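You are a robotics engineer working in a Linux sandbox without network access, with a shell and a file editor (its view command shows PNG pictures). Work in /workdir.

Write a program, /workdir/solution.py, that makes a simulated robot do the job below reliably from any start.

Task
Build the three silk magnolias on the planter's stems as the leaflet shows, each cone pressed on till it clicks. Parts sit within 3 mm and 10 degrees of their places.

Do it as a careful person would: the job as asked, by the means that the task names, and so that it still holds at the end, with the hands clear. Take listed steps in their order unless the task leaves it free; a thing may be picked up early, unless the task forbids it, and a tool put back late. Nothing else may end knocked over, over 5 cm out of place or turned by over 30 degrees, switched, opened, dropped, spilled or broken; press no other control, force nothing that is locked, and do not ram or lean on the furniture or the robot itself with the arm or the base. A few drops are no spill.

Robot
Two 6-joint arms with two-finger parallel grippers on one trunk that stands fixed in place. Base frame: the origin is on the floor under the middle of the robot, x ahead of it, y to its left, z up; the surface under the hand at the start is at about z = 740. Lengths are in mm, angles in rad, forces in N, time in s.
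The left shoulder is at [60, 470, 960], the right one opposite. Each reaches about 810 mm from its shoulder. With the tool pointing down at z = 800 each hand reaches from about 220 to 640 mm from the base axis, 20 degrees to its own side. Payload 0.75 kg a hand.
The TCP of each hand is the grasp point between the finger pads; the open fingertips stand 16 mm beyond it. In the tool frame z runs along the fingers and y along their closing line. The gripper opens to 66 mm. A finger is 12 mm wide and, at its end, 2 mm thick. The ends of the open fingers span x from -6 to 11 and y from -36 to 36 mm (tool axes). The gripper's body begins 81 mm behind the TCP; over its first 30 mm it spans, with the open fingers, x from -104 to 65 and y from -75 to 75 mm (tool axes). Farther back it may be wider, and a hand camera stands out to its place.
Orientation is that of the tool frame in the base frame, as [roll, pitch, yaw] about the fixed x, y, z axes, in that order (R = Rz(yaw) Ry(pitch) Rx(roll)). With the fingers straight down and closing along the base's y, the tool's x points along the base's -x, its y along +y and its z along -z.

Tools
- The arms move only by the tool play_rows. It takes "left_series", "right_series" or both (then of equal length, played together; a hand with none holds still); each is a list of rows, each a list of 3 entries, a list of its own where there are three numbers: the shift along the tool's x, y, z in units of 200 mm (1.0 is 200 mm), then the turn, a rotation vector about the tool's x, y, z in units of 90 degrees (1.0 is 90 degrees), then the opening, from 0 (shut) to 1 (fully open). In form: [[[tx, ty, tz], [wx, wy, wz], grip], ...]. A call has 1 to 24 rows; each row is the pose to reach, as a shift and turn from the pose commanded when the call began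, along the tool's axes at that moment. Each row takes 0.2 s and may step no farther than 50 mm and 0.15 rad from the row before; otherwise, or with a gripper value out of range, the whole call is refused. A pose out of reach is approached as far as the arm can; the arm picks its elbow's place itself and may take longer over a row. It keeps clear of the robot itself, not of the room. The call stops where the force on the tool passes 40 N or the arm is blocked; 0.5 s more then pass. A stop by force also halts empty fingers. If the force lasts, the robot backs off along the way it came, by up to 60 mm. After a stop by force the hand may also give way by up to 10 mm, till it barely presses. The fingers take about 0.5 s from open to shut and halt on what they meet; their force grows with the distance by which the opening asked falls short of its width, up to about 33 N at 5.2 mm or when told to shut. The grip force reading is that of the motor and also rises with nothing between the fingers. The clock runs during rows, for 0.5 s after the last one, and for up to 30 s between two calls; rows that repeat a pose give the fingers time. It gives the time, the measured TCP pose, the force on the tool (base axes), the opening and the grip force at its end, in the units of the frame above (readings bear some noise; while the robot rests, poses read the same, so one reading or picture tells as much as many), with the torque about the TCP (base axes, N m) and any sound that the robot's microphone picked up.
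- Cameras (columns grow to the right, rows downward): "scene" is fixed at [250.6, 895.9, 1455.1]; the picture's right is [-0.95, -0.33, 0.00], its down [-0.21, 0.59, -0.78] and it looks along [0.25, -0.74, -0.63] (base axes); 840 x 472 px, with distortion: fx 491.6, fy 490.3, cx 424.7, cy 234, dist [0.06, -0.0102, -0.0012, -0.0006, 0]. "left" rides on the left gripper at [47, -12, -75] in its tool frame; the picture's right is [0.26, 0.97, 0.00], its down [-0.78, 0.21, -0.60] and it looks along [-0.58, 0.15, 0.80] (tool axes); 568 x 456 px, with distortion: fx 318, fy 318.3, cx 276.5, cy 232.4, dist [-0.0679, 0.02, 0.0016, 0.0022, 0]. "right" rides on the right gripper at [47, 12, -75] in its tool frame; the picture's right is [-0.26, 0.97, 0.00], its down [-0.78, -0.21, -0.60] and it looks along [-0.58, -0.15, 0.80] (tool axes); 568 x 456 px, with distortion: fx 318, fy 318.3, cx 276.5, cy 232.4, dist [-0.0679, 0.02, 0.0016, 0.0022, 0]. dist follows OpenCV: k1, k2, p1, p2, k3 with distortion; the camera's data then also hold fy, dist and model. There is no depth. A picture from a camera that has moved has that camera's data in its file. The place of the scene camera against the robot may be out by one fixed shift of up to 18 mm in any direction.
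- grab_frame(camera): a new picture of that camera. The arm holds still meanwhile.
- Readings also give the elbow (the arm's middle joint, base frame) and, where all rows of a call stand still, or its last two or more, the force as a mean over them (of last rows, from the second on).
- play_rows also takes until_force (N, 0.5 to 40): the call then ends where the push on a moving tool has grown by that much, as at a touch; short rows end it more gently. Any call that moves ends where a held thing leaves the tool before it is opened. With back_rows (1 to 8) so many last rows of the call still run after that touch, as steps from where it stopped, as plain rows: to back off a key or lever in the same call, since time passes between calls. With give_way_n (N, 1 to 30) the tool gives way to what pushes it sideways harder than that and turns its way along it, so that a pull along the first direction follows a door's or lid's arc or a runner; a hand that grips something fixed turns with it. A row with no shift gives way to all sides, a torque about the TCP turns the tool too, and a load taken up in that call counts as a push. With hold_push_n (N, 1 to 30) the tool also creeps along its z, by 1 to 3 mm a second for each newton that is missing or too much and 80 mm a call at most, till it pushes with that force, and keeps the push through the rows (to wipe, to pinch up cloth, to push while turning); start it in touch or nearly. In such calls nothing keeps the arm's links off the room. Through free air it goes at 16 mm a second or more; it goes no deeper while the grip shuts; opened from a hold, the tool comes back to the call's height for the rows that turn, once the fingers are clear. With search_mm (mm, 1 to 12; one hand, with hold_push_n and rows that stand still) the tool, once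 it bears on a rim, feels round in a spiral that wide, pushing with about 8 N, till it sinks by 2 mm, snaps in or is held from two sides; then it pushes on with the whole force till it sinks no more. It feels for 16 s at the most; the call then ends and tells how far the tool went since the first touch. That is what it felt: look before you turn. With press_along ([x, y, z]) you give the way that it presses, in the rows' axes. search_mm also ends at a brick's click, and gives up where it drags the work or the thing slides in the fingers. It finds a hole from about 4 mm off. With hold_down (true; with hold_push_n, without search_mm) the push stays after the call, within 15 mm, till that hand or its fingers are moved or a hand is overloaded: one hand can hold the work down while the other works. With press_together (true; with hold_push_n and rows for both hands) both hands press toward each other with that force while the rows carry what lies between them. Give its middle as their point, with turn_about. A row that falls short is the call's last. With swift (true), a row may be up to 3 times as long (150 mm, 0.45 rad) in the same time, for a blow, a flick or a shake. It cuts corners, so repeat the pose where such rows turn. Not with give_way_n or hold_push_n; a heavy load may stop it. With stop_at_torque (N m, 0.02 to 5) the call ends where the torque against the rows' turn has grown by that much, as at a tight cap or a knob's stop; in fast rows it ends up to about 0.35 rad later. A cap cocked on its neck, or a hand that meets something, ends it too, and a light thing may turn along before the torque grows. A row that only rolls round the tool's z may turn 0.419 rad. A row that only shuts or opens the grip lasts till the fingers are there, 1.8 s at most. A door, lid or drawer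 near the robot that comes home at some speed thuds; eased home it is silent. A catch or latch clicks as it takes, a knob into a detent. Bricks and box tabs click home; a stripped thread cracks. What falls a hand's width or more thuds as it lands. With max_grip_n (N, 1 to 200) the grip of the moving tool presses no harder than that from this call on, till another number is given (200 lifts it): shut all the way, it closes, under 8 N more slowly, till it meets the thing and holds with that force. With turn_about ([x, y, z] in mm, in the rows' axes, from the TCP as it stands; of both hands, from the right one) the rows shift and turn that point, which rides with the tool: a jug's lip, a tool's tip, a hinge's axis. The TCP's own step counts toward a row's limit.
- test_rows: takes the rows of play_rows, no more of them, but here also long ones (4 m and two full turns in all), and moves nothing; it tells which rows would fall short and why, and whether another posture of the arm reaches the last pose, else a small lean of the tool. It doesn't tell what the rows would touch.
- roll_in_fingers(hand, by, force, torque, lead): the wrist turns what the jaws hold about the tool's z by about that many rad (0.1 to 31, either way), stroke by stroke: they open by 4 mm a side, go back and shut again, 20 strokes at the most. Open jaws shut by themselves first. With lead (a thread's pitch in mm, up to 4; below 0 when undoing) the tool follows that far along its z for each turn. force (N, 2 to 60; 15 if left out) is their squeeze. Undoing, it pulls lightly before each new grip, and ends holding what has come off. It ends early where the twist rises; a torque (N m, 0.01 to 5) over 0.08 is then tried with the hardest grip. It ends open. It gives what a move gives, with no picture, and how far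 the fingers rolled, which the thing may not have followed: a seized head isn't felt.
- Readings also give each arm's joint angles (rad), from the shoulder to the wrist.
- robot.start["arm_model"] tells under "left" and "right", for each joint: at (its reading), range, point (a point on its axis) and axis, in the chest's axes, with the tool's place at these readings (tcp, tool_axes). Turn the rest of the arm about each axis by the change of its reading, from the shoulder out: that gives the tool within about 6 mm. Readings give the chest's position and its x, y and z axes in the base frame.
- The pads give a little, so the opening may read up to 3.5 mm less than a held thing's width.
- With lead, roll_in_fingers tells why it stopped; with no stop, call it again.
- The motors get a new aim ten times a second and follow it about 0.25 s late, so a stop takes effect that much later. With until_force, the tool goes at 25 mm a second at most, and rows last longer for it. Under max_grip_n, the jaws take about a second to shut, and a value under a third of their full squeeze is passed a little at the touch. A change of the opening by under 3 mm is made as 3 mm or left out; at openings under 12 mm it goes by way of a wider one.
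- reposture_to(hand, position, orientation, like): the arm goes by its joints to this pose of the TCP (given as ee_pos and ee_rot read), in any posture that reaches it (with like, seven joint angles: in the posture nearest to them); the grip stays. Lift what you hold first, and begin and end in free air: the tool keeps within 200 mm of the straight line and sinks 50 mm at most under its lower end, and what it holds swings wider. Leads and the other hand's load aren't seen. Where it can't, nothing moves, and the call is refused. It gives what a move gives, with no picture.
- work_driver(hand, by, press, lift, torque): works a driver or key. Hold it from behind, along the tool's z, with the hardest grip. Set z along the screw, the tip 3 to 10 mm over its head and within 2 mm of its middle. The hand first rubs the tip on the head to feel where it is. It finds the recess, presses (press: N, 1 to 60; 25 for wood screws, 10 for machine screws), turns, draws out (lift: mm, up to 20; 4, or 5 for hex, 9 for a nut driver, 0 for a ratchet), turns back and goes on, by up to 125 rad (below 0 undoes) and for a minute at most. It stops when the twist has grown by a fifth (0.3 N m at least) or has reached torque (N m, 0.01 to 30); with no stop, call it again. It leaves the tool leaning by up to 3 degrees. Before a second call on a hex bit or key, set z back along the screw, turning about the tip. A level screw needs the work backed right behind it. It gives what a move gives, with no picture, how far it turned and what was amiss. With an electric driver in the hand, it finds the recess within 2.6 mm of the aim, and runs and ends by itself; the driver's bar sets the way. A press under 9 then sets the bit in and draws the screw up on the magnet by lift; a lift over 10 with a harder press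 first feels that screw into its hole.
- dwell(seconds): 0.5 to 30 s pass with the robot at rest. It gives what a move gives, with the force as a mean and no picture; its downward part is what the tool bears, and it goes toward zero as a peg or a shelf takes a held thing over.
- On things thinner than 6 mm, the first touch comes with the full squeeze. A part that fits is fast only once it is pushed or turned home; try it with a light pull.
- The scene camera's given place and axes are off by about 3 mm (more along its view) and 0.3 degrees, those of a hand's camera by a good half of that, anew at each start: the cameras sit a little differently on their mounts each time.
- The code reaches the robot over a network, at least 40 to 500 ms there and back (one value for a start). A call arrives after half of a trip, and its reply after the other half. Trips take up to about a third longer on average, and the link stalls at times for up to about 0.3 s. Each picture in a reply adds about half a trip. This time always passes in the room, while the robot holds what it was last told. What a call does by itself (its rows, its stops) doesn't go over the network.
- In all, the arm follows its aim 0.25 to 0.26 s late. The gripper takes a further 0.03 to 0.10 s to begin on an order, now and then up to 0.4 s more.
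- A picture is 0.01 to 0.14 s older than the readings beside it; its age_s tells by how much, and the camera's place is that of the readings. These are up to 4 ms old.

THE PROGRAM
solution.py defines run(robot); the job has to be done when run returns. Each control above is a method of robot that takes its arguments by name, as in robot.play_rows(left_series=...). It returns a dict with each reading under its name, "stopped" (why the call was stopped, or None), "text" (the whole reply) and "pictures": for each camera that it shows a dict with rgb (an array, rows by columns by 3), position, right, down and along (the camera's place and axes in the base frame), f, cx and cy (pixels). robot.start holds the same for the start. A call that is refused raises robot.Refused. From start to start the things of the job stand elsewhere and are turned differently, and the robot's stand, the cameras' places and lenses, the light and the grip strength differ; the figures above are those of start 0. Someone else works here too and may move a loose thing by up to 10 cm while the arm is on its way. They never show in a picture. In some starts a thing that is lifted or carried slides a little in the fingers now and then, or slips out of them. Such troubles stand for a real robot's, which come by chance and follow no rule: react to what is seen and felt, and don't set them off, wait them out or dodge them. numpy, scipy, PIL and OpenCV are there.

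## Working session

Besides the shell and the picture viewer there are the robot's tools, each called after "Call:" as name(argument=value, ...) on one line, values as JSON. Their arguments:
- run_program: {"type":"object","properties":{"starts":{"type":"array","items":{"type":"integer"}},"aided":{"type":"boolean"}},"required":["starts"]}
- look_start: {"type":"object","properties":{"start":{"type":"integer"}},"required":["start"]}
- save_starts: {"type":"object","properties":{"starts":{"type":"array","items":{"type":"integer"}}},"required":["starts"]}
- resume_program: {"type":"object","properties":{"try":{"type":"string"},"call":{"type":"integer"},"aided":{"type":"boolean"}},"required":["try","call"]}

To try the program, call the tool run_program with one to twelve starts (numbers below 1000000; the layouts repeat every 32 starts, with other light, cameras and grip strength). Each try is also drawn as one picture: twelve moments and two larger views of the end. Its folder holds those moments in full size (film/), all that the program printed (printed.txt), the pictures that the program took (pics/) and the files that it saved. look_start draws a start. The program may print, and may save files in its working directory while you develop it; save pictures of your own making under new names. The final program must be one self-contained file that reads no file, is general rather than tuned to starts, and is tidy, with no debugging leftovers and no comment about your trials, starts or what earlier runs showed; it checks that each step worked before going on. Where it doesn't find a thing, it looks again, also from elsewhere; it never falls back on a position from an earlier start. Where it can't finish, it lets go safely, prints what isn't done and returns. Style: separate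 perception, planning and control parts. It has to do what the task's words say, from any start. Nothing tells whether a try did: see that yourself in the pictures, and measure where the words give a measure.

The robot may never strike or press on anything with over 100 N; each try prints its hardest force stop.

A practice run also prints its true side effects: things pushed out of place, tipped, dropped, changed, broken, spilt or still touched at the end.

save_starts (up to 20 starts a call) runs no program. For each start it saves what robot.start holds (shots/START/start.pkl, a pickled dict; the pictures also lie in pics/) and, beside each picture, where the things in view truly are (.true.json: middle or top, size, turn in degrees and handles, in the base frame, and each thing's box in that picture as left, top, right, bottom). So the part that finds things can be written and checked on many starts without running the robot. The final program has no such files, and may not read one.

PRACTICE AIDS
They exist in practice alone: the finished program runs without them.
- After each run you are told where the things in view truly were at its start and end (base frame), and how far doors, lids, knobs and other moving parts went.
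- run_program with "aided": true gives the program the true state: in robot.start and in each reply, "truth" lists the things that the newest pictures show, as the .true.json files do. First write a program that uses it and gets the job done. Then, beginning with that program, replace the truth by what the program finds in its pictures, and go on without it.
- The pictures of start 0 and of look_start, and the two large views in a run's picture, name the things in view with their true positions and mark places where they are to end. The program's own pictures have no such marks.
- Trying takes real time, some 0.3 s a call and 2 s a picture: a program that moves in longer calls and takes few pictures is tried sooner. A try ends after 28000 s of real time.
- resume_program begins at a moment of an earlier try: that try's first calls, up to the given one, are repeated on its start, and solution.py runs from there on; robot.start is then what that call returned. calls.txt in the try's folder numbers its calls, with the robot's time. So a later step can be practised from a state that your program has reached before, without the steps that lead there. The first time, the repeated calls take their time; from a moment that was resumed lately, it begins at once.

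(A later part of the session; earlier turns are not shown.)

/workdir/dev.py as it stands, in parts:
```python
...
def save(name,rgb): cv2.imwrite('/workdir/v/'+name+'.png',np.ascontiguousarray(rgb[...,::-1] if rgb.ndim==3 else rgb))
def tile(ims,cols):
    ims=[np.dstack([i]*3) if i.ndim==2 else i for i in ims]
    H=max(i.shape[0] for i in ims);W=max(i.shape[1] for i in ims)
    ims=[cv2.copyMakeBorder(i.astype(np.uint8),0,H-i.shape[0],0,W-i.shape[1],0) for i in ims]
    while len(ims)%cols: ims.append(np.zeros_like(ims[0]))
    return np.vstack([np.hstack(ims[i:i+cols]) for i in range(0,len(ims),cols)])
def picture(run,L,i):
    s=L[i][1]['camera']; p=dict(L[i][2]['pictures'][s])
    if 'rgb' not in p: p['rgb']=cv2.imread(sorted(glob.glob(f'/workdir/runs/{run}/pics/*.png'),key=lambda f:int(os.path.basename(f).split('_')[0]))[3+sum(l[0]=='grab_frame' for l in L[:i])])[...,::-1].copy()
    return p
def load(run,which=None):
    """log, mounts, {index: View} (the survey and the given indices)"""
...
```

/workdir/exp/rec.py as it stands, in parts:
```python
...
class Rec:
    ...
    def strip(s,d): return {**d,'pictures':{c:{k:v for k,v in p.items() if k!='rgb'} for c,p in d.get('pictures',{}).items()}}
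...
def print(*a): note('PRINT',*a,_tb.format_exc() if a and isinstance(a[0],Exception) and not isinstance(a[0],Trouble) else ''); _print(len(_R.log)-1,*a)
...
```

```bash
cd /workdir && python3 - <<'E'
import json
for t in json.load(open('shots/0/pics/000_scene.true.json'))['things']:
    print({k:v for k,v in t.items() if k not in('box',)})
E
cat dev.py | head -60; cat mkring.py | head -50; ls runs/039_start105 runs/039_start105/pics | head -30
```

```text
{'name': 'stem planter', 'centre': [612.0, 124.0, 847.0], 'size': [280.0, 85.0, 214.0], 'yaw': 97.0, 'tilt': 0, 'foot_top_z': [740.0, 954.0]}
{'name': 'leaf pair', 'centre': [519.0, 245.0, 746.0], 'size': [118.0, 33.0, 12.0], 'yaw': 89.0, 'tilt': 0, 'foot_top_z': [740.0, 752.0]}
{'name': 'wide petal ring', 'centre': [421.0, 450.0, 751.0], 'size': [109.0, 103.0, 23.0], 'yaw': -94.0, 'tilt': 0, 'foot_top_z': [740.0, 763.0]}
{'name': 'narrow petal ring', 'centre': [391.0, -268.0, 756.0], 'size': [80.0, 75.0, 32.0], 'yaw': -82.0, 'tilt': 0, 'foot_top_z': [740.0, 772.0]}
{'name': 'stamen ring', 'centre': [437.0, 128.0, 745.0], 'size': [24.0, 24.0, 10.0], 'yaw': -171.0, 'tilt': 0, 'foot_top_z': [740.0, 750.0]}
{'name': 'leaf pair', 'centre': [590.0, -90.0, 746.0], 'size': [118.0, 33.0, 12.0], 'yaw': -35.0, 'tilt': 0, 'foot_top_z': [740.0, 752.0]}
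{'name': 'wide petal ring', 'centre': [369.0, 283.0, 751.0], 'size': [109.0, 103.0, 23.0], 'yaw': 62.0, 'tilt': 0, 'foot_top_z': [740.0, 763.0]}
{'name': 'narrow petal ring', 'centre': [495.0, -246.0, 756.0], 'size': [80.0, 75.0, 32.0], 'yaw': -7.0, 'tilt': 0, 'foot_top_z': [740.0, 772.0]}
{'name': 'stamen ring', 'centre': [398.0, 0.0, 745.0], 'size': [24.0, 24.0, 10.0], 'yaw': -30.0, 'tilt': 0, 'foot_top_z': [740.0, 750.0]}
{'name': 'leaf pair', 'centre': [714.0, -250.0, 746.0], 'size': [118.0, 33.0, 12.0], 'yaw': -125.0, 'tilt': 0, 'foot_top_z': [740.0, 752.0]}
{'name': 'wide petal ring', 'centre': [588.0, 424.0, 751.0], 'size': [109.0, 103.0, 23.0], 'yaw': -160.0, 'tilt': 0, 'foot_top_z': [740.0, 763.0]}
{'name': 'narrow petal ring', 'centre': [399.0, -101.0, 756.0], 'size': [80.0, 75.0, 32.0], 'yaw': -52.0, 'tilt': 0, 'foot_top_z': [740.0, 772.0]}
{'name': 'stamen ring', 'centre': [508.0, 130.0, 745.0], 'size': [24.0, 24.0, 10.0], 'yaw': -80.0, 'tilt': 0, 'foot_top_z': [740.0, 750.0]}
{'name': 'flower cone', 'centre': [394.0, -187.0, 748.0], 'size': [16.0, 16.0, 24.0], 'yaw': 179.0, 'tilt': 92, 'foot_top_z': [739.0, 756.0]}
{'name': 'flower cone', 'centre': [394.0, 140.0, 748.0], 'size': [16.0, 16.0, 24.0], 'yaw': -50.0, 'tilt': 92, 'foot_top_z': [739.0, 756.0]}
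{'name': 'flower cone', 'centre': [302.0, -269.0, 748.0], 'size': [16.0, 16.0, 24.0], 'yaw': 89.0, 'tilt': 92, 'foot_top_z': [739.0, 756.0]}
import os,glob,pickle,json,sys,time
exec(''.join(open(f).read() for f in sorted(glob.glob('/workdir/src/*.py'))))
np.set_printoptions(precision=2,suppress=True,linewidth=200)
def start(s): return pickle.load(open(f'/workdir/shots/{s%32}/start.pkl','rb'))
def truth(s):
    T={}
    for c in ('scene','left','right'):
        for t in json.load(open(f'/workdir/shots/{s%32}/pics/000_{c}.true.json'))['things']: T[(t['name'],tuple(t['centre']))]=t
    return list(T.values())
def save(name,rgb): cv2.imwrite('/workdir/v/'+name+'.png',np.ascontiguousarray(rgb[...,::-1] if rgb.ndim==3 else rgb))
def tile(ims,cols):
    ims=[np.dstack([i]*3) if i.ndim==2 else i for i in ims]
    H=max(i.shape[0] for i in ims);W=max(i.shape[1] for i in ims)
    ims=[cv2.copyMakeBorder(i.astype(np.uint8),0,H-i.shape[0],0,W-i.shape[1],0) for i in ims]
    while len(ims)%cols: ims.append(np.zeros_like(ims[0]))
    return np.vstack([np.hstack(ims[i:i+cols]) for i in range(0,len(ims),cols)])
def picture(run,L,i):
    s=L[i][1]['camera']; p=dict(L[i][2]['pictures'][s])
    if 'rgb' not in p: p['rgb']=cv2.imread(sorted(glob.glob(f'/workdir/runs/{run}/pics/*.png'),key=lambda f:int(os.path.basename(f).split('_')[0]))[3+sum(l[0]=='grab_frame' for l in L[:i])])[...,::-1].copy()
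    return p
def load(run,which=None):
    """log, mounts, {index: View} (the survey and the given indices)"""
    L=pickle.load(open(glob.glob(f'/workdir/runs/{run}/log.pkl')[0],'rb')); M={s:Mount(s,L[0][2]) for s in SIDES}; V={}; n_=0
    for i,(n,k,d) in enumerate(L):
        if n in('play_rows','start','reposture_to','dwell') and 'refused' not in d: last=d
        if n=='grab_frame' and k['camera']!='scene':
            s=k['camera']; M[s].compare(d['pictures'][s],*read_pose(last,s)); n_+=1
            if n_<=18 or which is None or i in which:
                v=V[i]=View(picture(run,L,i),M[s],last[s+'_grip_width']); v.last=last; v.index=i; v.truth=d.get('truth')
    for s in SIDES: balance_colours(M[s],[v for v in V.values() if v.mount.side==s][:9])
    if os.path.exists(f'/workdir/runs/{run}/state.pkl'):
        S=pickle.load(open(f'/workdir/runs/{run}/state.pkl','rb'))[0]
        if S:
            for s in SIDES: M[s].errors=S[min(S)]['errors'][s]
    for v in V.values(): v.locate()
    return L,M,V
def state(run): return pickle.load(open(f'/workdir/runs/{run}/state.pkl','rb'))
KINDS={k.name:k for k in LAYERS}
def crop(v,p,r=60,z=3):
    c=v.camera.project(np.array(p,float)); M_=np.array([[z,0,z*(r-c[0])],[0,z,z*(r-c[1])]],float)
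    return cv2.warpAffine(np.asarray(v.picture['rgb']),M_,(2*r*z,2*r*z),flags=cv2.INTER_CUBIC)
def show_logs(x): return np.clip(np.exp(np.nan_to_num(x))-6,0,255).astype(np.uint8)
import os
def align(G,s):
    """rigid 2D transform truth->map"""
    T=[t for t in truth(s) if 'ring' in t['name'] or 'leaf ' in t['name']]
    P=np.array([np.mean([h.place[:2] for h in g],0) for g in G if len(g)>2]); TP=np.array([min(T,key=lambda t:np.linalg.norm(p-t['centre'][:2]))['centre'][:2] for p in P])
    ok=np.linalg.norm(P-TP,axis=1)<20; P,TP=P[ok],TP[ok]
    a,b=TP-TP.mean(0),P-P.mean(0); ang=np.arctan2((a[:,0]*b[:,1]-a[:,1]*b[:,0]).sum(),(a*b).sum()); R=rot_z(ang)[:2,:2]
    f=lambda p:(np.array(p)[...,:2]-TP.mean(0))@R.T+P.mean(0)
    return f,ang,(f(TP)-P).std()
from dev import *
import re
out=[]
for d in sorted(glob.glob('runs/01[6789]_*')):
    run=d[5:]
    if not os.path.exists(d+'/state.pkl'): continue
    notes=[l for l in open(d+'/notes.txt') if l[0].isdigit()]
    want={};cur=None
    for l in notes:
        if 'MOVE' in l: cur=l
        if cur and re.search('petal|leaf',cur) and (' refind' in l or ' turn' in l): want[int(l.split()[0])]=('table' if 'refind' in l else 'pin',cur)
    L,M,V=load(run,set(want))
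    for i,(where,mv) in want.items():
        if i not in V or not V[i].truth: continue
        v=V[i]; name='narrow petal ring' if 'narrow' in mv else 'wide petal ring' if 'wide' in mv else 'leaf pair'
        T=[t for t in v.truth if t['name']==name]
        if not T: continue
        pad=v.hand[0]+v.hand[1]@PAD
        t=min(T,key=lambda t:np.linalg.norm((t['centre']-pad)[:2]))
        if np.linalg.norm((t['centre']-pad)[:2])>20 or t['tilt']>3: continue
        out.append(dict(run=run,i=i,where=where,name=name,pink='pink' in mv,t=t,picture=v.picture,errors=v.mount.errors.copy(),cam=(v.camera.origin,v.camera.axes),image=v.image.astype(np.float16),hand=v.hand,cast=v.mount.cast.copy(),side=v.mount.side))
    print(run,len(out),flush=True)
for o in out: o['picture']={k:v for k,v in o['picture'].items() if k!='rgb'}
pickle.dump(out,open('rings.pkl','wb'))
runs/039_start105:
calls.txt
film
film.png
log.pkl
notes.txt
pics
printed.txt
solution.py
state.pkl

runs/039_start105/pics:
000_left.json
000_left.png
000_right.json
000_right.png
000_scene.json
000_scene.png
007_left.json
007_left.png
010_left.json
010_left.png
012_left.json
012_left.png
014_left.json
014_left.png
017_left.json
017_left.png
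019_left.json
019_left.png
```

```bash
cd /workdir && export OMP_NUM_THREADS=1 OPENBLAS_NUM_THREADS=1 && cat > t_sym.py <<'E'
from dev import *
run='039_start105'
notes=[l for l in open(f'runs/{run}/notes.txt') if l[0].isdigit()]
want={};cur=None
for l in notes:
    if 'MOVE' in l: cur=l
    if cur and 'petal' in cur and ' refind' in l: want[int(l.split()[0])]=cur
L,M,V=load(run,set(want))
ims=[]
for i,mv in want.items():
    v=V[i]; print(i,mv.strip())
    ims.append(np.asarray(v.picture['rgb']))
save('a',tile(ims[:6],3))
# leaflet views
ims=[np.asarray(v.picture['rgb']) for i,v in list(V.items())[:18]]
save('b',cv2.resize(tile(ims,6),None,fx=.55,fy=.55,interpolation=cv2.INTER_AREA))
E
python3 t_sym.py
```

```text
157 155 251 MOVE wide petal ring [331. 335.] left [150.  25.] -> 1 0.4
180 178 282 MOVE wide petal ring [511. 335.] left [145. -10.] -> [395.  65.] 5.9
198 196 315 MOVE wide petal ring [395.  65.] right [85. 25.] -> -1 0.6
224 222 355 MOVE pink wide petal ring [355. 188.] left [90. 35.] -> 0 2.1
254 252 404 MOVE narrow petal ring [ 341. -233.] right [215.  25.] -> -1 0.4
277 275 436 MOVE narrow petal ring [ 388. -380.] right [190.  25.] -> [335. 110.] 5.3
292 290 467 MOVE narrow petal ring [335. 111.] left [205.  25.] -> 1 0.5
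327 325 515 MOVE pink narrow petal ring [ 506. -374.] right [175.  30.] -> 0 1.0
```

View /workdir/v/a.png

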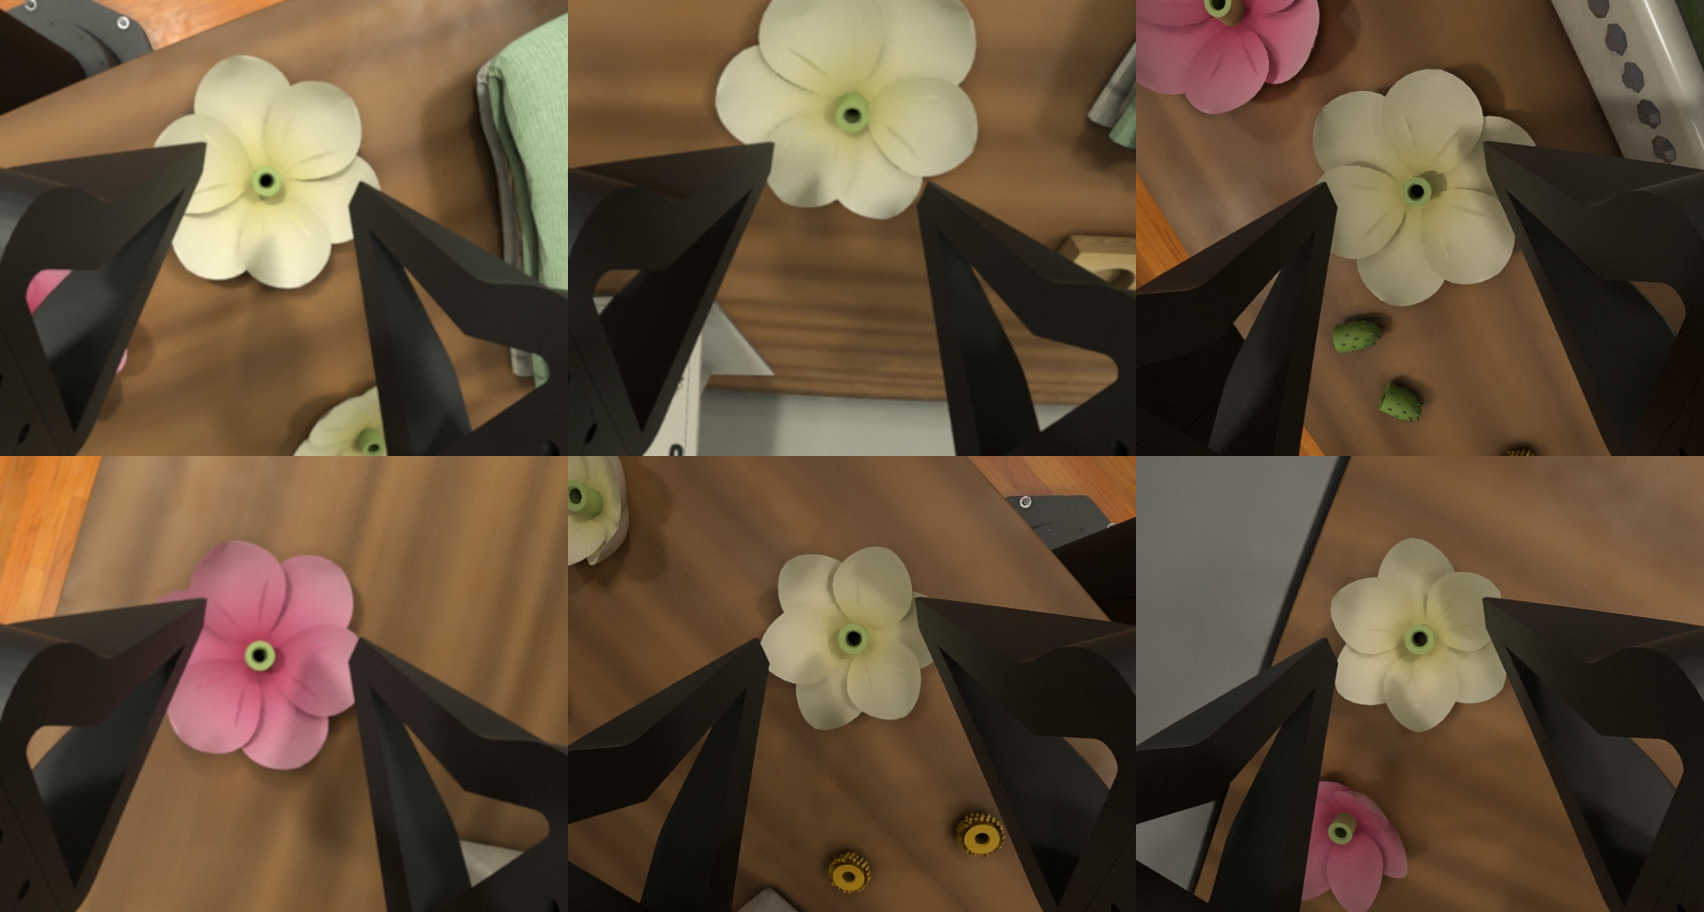

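View /workdir/v/b.png

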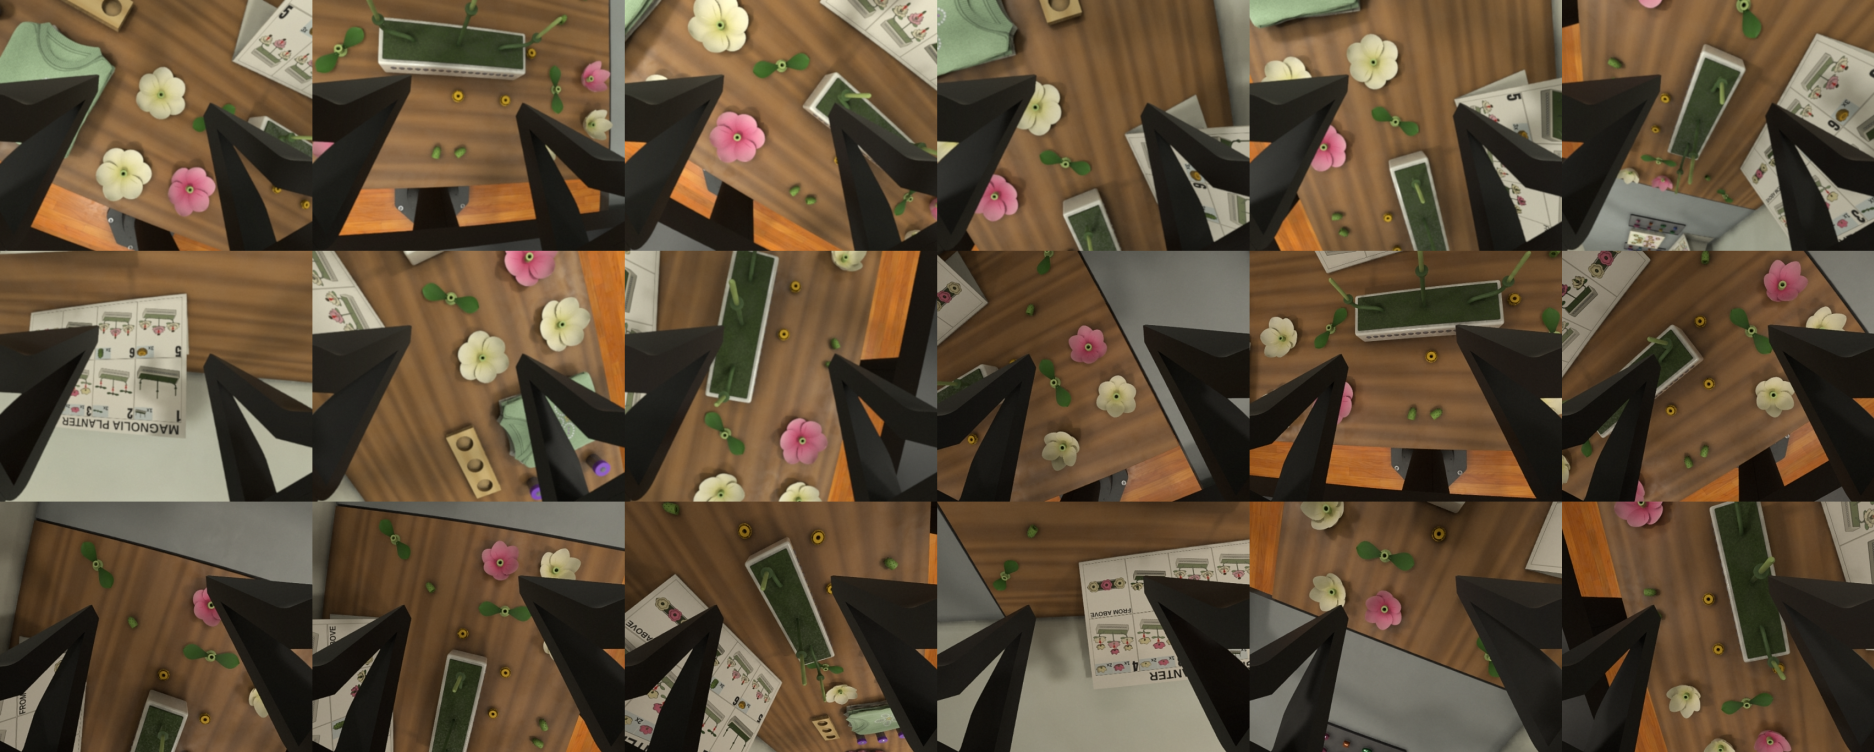

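View /workdir/runs/039_start105/film.png

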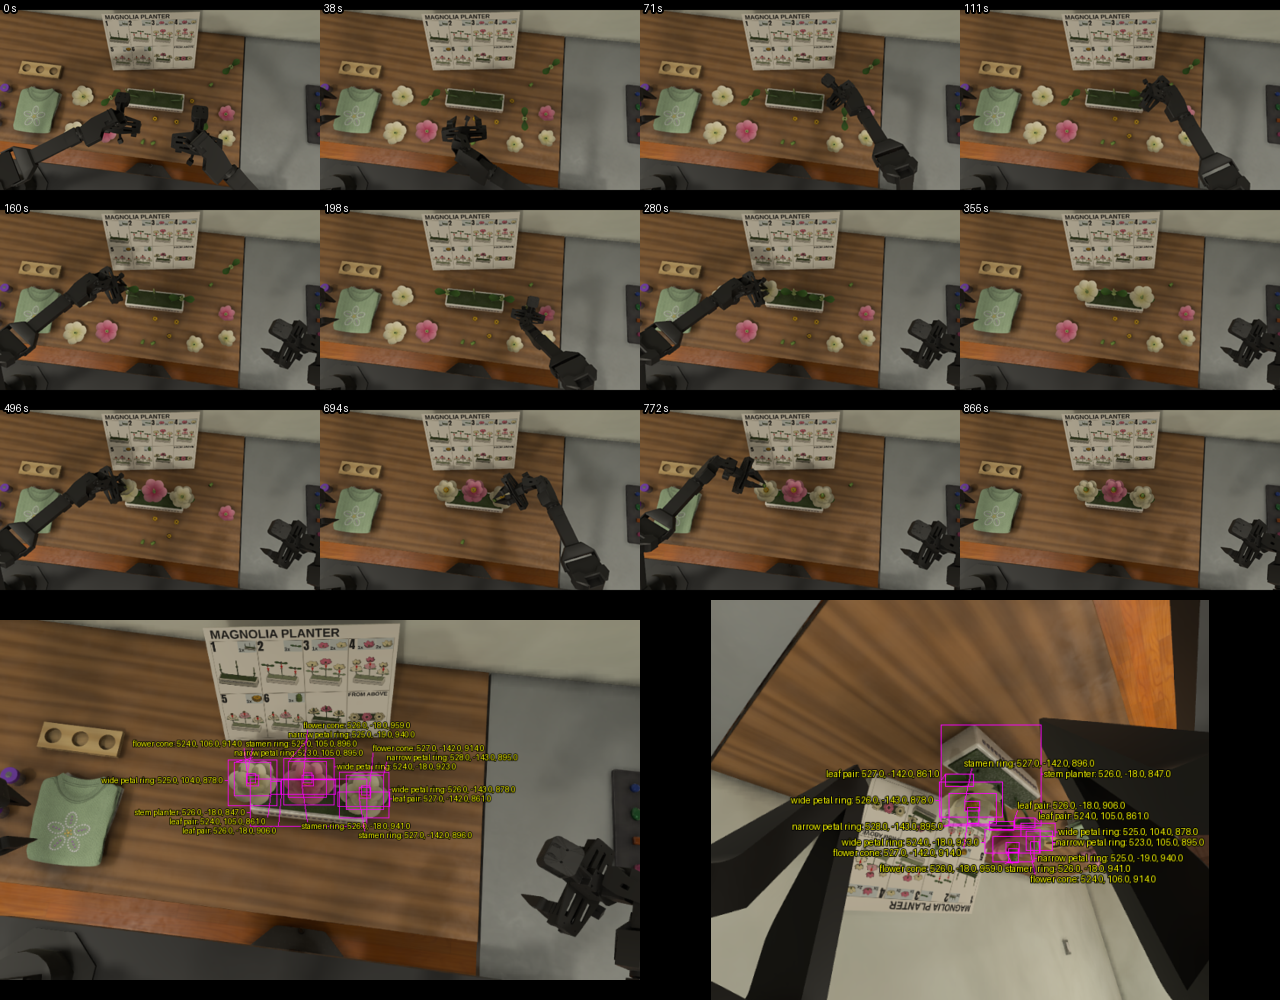

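```bash
cd /workdir && ls runs | head -30; ls exp; cat start0/pics/000_scene.json | head -40; cat src/32_planter.py | sed -n 1,70p
```

```text
003_start1
004_start0
005_start27
006_start27
007_start27
008_start27
009_start27
010_start27
011_start0
011_start1
011_start2
011_start3
011_start4
011_start5
012_start0
012_start13
012_start19
012_start5
013_start1
013_start25
013_start27
013_start7
014_start11
014_start2
014_start26
015_start1
015_start21
015_start25
015_start7
016_start1
base.py
common.py
e1.py
e10.py
e2.py
e3.py
e4.py
e5.py
e6.py
e7.py
e8.py
e9.py
holes.py
pl.py
rec.py
res.py
short.py
{"position": [250.6, 895.9, 1455.1], "right": [-0.9452, -0.3264, 0.0], "down": [-0.2051, 0.5939, -0.7779], "along": [0.2539, -0.7353, -0.6284], "f": 491.6, "cx": 424.7, "cy": 234.0, "fy": 490.3, "dist": [0.06, -0.0102, -0.0012, -0.0006, 0], "model": "radial", "age_s": 0.1}

# =============================================================================
# Perception: the planter
# =============================================================================

STEMS = (-1, 1, 0)      # in the order they are served: the tall middle flower would be in the way


@dataclass
class Planter:
    """Its place and turn, and how many layers each of its stems bears."""
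    pose: np.ndarray        # x, y, yaw
    layers: dict = field(default_factory=lambda: dict.fromkeys(STEMS, 0))
    confirmed: bool = False     # measured afresh since the last part went on

    BOX = (140.0, 42.5, 57.0)       # half length, half width, height
    SOIL = (131.9, 34.35, 56.2)
    STEM_SPACING = 124.0
    PIN_LENGTH = 55.0

    @property
    def axes(self):
        return rot_z(self.pose[2])

    @property
    def foot(self):
        return np.array([*self.pose[:2], TABLE])

    def collar(self, stem):
        return self.foot + self.axes @ [self.STEM_SPACING * stem, 0.0, 115.0 if stem else 160.0]

    def tip(self, stem):
        return self.collar(stem) + UP * self.PIN_LENGTH

    def place(self, stem, kind):
        """The part of this kind on this stem, as the leaflet shows it: the middle flower is the pink
        one, and the tips of the leaves and petals point along the planter."""
        seat = self.collar(stem) + UP * sum(below.hub for below in LAYERS[:LAYERS.index(kind)])
        return Part(kind, stem == 0 and kind in (WIDE, NARROW), seat, self.axes)

    @property
    def complete(self):
        return all(count == len(LAYERS) for count in self.layers.values())

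    def add_layer(self, stem, count=1):
        self.layers[stem] += count
        self.confirmed = False

    def parts(self, stem):
        return [self.place(stem, kind) for kind in LAYERS[:self.layers[stem]]]

    def wanted(self, stem):
        return [self.place(stem, kind) for kind in LAYERS[self.layers[stem]:]]

    def shows(self, eye, points):
        """Which points the box and the flowers leave in view from `eye`."""
        share = np.maximum(TABLE + self.SOIL[2] - points[..., 2:], 0) / (eye[..., 2:] - points[..., 2:])
        at_rim = (points + share * (eye - points) - self.foot) @ self.axes
        clear = (share[..., 0] < 1e-3) | (abs(at_rim[..., :2]) > np.add(self.BOX[:2], 8)).any(-1)
        for stem in STEMS:
            if self.layers[stem]:
                clear &= np.linalg.norm(np.cross(unit(points - eye), self.collar(stem) + UP * 25 - eye), axis=-1) > 55
        return clear

    def fit(self, views):
        """Fits the pose to the edges of the soil."""
        def model(pose):
            planter = Planter(pose, self.layers)
            corners = np.array([[1, 1, 1], [1, -1, 1], [-1, -1, 1], [-1, 1, 1]]) * self.SOIL
```

```bash
cd /workdir && grep -il leaflet exp/*.py t*.py *.py | sort -u; for r in runs/00* runs/010*; do echo $r $(ls $r/pics/*.png | wc -l); done; cat t_leaf.py | head -40; cat exp/e1.py | head -30; cat src/56_lookouts.py
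```

```text
exp/e1.py
solution.py
t_sym.py
runs/003_start1 3
runs/004_start0 18
runs/005_start27 12
runs/006_start27 3
runs/007_start27 46
runs/008_start27 47
runs/009_start27 35
runs/010_start27 35
# leaf crops (top-down rectified) of a stem over a run's pictures
exec(open('dev.py').read())
run,stem,lo,hi=sys.argv[1],int(sys.argv[2]),int(sys.argv[3]),int(sys.argv[4])
L,M,V=load(run,range(lo,hi)); S=state(run)[0]
ims=[]
for i,v in V.items():
    if not lo<=i<hi: continue
    s=S[max(k for k in S if k<=i)]; pl=Planter(s['planter'][0]); leaf=pl.place(stem,LEAF)
    g=level_grid((-80,-80),(80,80),1.0,5.0)@pl.axes.T+leaf.origin
    if ((leaf.origin-v.camera.origin)@v.camera.axes)[2]<20: continue
    im=v.rgb_at(v.camera.project(g))
    if np.isfinite(im[...,0]).mean()<0.3: continue
    im=np.nan_to_num(im).clip(0,255).astype(np.uint8).copy(); cv2.line(im,(80,0),(80,159),(255,0,0),1); cv2.putText(im,str(i),(2,14),0,0.5,(255,255,0),1); ims.append(im)
save('a',tile(ims,7))
def run(robot):
    log=[('start',None,None,None,robot.start)]
    L=Arm(robot,'left',log); Rr=Arm(robot,'right',log)
    print([a for a in dir(robot) if not a.startswith('_')])
    d=L.go([340,150,1050],tool(0,0))
    print(d['text']); print(d.keys())
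    d=L.pic(); print(d['text']); print(d.keys())
    # leaflet
    for p,R in [([560,200,1080],tool(-15,10)),([640,230,1040],tool(-15,15)),([660,120,1040],tool(-15,15)),([660,20,1040],tool(-15,15)),([690,20,980],tool(-15,0)),([450,250,1050],tool(0,0))]:
        L.go(p,R,grip=0); L.pic()
    L.go([450,250,900],tool(0,0),grip=1);
    for p,R in [([519,245,800],tool(0,0)),([369,283,810],tool(0,0)),([394,140,790],tool(0,0)),([437,128,790],tool(0,0)),([400,200,950],tool(0,0))]:
        L.go(p,R); L.pic()
    for p,R in [([399,-101,900],tool(0,0)),([399,-101,810],tool(0,0)),([394,-187,790],tool(0,0))]:
        Rr.go(p,R); Rr.pic()
    pickle.dump(log,open('log.pkl','wb'))


# =============================================================================
# Planning: where to look from
# =============================================================================

def lookout(side, reach, angle, height, azimuth, tilt):
    """A posture with the hand in the air; the angles are in degrees and count toward the other arm."""
    mirror = 1 if side == "right" else -1
    position = SHOULDER[side] * [1, 1, 0] + reach * heading(deg(mirror * angle)) + UP * height
    return Chain(SHOULDER[side]).inverse(position, hand_axes(deg(mirror * (angle + azimuth)), deg(tilt)))


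REST = (300, 5, 1070, -120, -25)
# These look over an arm's half of the table with the wrist in varied postures, as calibration needs.
SURVEY = ((370, 15, 1020, -30, 40), (560, 55, 1020, -45, 40), (470, 35, 1020, -60, 30),
          (540, 15, 1020, -75, 30), (500, 25, 1050, -90, 30), (530, 35, 1020, -135, 0),
          (550, 30, 1050, 165, -20), (510, 20, 1020, 105, 20), (590, 45, 1020, 45, 30))


class Lookouts:
    """Chooses postures from which the hand cameras see given points."""

    def __init__(self, samples):
        """Takes a picture of each hand, to know which part of it the open fingers leave free."""
        self.samples, self.postures = samples, {}
        for side in SIDES:
            q = np.array([lookout(side, *values) for values in product(
                (320, 420, 510, 590), range(-10, 75, 14), (990, 1050), range(0, 360, 30), (-10, 15, 40))])
            self.postures[side] = q[(joint_margin(q) > 0.08) & (q[:, 2] > 0.9)]

    def best(self, scene, points, weights, shunned):
        """The side and posture that show most of the weighted points from none of the shunned places,
        which points they show, and where the camera then is."""
        options = []
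        for side, sample in self.samples.items():
            mount, q = sample.mount, self.postures[side]
            eyes, axes = mount.camera_pose(q - mount.offsets)
            usable = Room(scene).clearance(mount.chain, q, 66.0) > 25
            for place in shunned:
                usable &= np.linalg.norm(eyes - place, axis=1) > 70
            q, eyes, axes = q[usable], eyes[usable, None], axes[usable]
            local = (points - eyes) @ axes
            pixels = local[..., :2] / np.maximum(local[..., 2:], 1) * sample.camera.focal + sample.camera.centre
            free = np.pad(np.isfinite(sample.image[..., 0]), 1)
            free = cv2.erode(free.astype(np.uint8), np.ones((41, 41), np.uint8)) > 0
            columns, rows = np.moveaxis(np.clip(pixels, 0, np.array(free.shape[::-1]) - 1).astype(int), -1, 0)
            seen = free[rows, columns] & good_sight(eyes, points) & scene.planter.shows(eyes, points)
            gains = (seen * unit(eyes - points)[..., 2] * (900 - np.linalg.norm(eyes - points, axis=2))) @ weights
            k = np.argmax(gains)
            options.append((gains[k], side, q[k], seen[k], eyes[k, 0]))
        return max(options, key=lambda option: option[0])[1:]
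```

```bash
cd /workdir && export OMP_NUM_THREADS=1 OPENBLAS_NUM_THREADS=1 && cat > t_sym.py <<'E'
from dev import *
run='039_start105'
L,M,V=load(run,set())
vs=list(V.values())
save('a',tile([np.asarray(vs[i].picture['rgb']) for i in (6,5,15,14)],2))
E
python3 t_sym.py; sed -n 1,90p src/20_camera.py
```

```text
# =============================================================================
# Perception: cameras and their calibration
# =============================================================================

class Mount:
    """What is known of how an arm and its camera differ from what the readings say."""

    # How large the errors may be: joint offsets, camera shift and turn, shoulder shift and lean.
    LEEWAY = np.array([0.02, 0.008, 0.012, 0.04, 0.04, 0.04, 2, 2, 2.5, 0.003, 0.003, 0.002,
                       4, 3, 3, 0.005, 0.006])

    def __init__(self, side, start):
        self.side = side
        self.nominal = Chain(SHOULDER[side])
        self.pairs = []
        self.cast = np.zeros(3)         # the camera's colour cast, as light, red and blue
        self.errors = np.zeros(len(self.LEEWAY))
        self.compare(start["pictures"][side], *read_pose(start, side))

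    def compare(self, picture, position, axes):
        """Fits how the pose that comes with a picture relates to the pose read for the tool:
        by a part that rides with the tool (the seat) and a small one fixed in the room."""
        self.pairs.append((position, axes, np.array(picture["position"]), picture_axes(picture)))
        positions, tools, places, cameras = map(np.array, zip(*self.pairs))
        first = tools[0].T @ cameras[0]
        terms = np.concatenate([tools, np.broadcast_to(np.eye(3), tools.shape)], 2).reshape(-1, 6)
        solver = np.linalg.solve(terms.T @ terms + np.diag([0, 0, 0, 0.05, 0.05, 0.05]), terms.T)
        shift = solver @ (places - positions).ravel()
        twist = solver @ log_rot(cameras @ np.swapaxes(tools @ first, 1, 2)).ravel()
        self.given_place, self.room_shift = shift[:3], shift[3:]
        self.given_axes, self.room_turn = rot_vec(twist[:3]) @ first, rot_vec(twist[3:])

    def reading_of(self, picture):
        """The joint readings at which a picture was taken."""
        axes = self.room_turn.T @ picture_axes(picture) @ self.given_axes.T
        place = picture["position"] - self.room_shift
        return self.nominal.inverse(place - axes @ self.given_place, axes)

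    @property
    def offsets(self):
        return self.errors[:6]

    @property
    def place(self):
        return self.given_place + self.errors[6:9]

    @property
    def axes(self):
        return rot_vec(self.errors[9:12]) @ self.given_axes

    @property
    def chain(self):
        return Chain(SHOULDER[self.side] + self.errors[12:15], rot_vec([*self.errors[15:], 0.0]))

    def camera_pose(self, readings):
        position, axes = self.chain.forward(readings + self.offsets)
        return position + axes @ self.place, axes @ self.axes


def read_pose(reply, side):
    return (np.array(reply[side + "_ee_pos"], float),
            Rotation.from_euler("xyz", reply[side + "_ee_rot"]).as_matrix())


def picture_axes(picture):
    u, _, v = np.linalg.svd(np.array([picture["right"], picture["down"], picture["along"]]).T)
    return u @ v


class Camera:
    """A lens at a pose."""

    def __init__(self, picture, origin=None, axes=None):
        self.origin = np.array(picture["position"], float) if origin is None else origin
        self.axes = picture_axes(picture) if axes is None else axes
        self.focal = np.array([picture["f"], picture.get("fy", picture["f"])])
        self.centre = np.array([picture["cx"], picture["cy"]])
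        self.distortion = np.array(picture.get("dist", np.zeros(5)), float)

    def _distort(self, xy):
        k1, k2, p1, p2, k3 = self.distortion
        x, y = xy[..., 0], xy[..., 1]
        r2 = np.minimum(x * x + y * y, 3.0)
        gain = 1 + r2 * (k1 + r2 * (k2 + r2 * k3))
        return np.stack([x * gain + 2 * p1 * x * y + p2 * (r2 + 2 * x * x),
                         y * gain + p1 * (r2 + 2 * y * y) + 2 * p2 * x * y], -1)

    def project(self, points):
```

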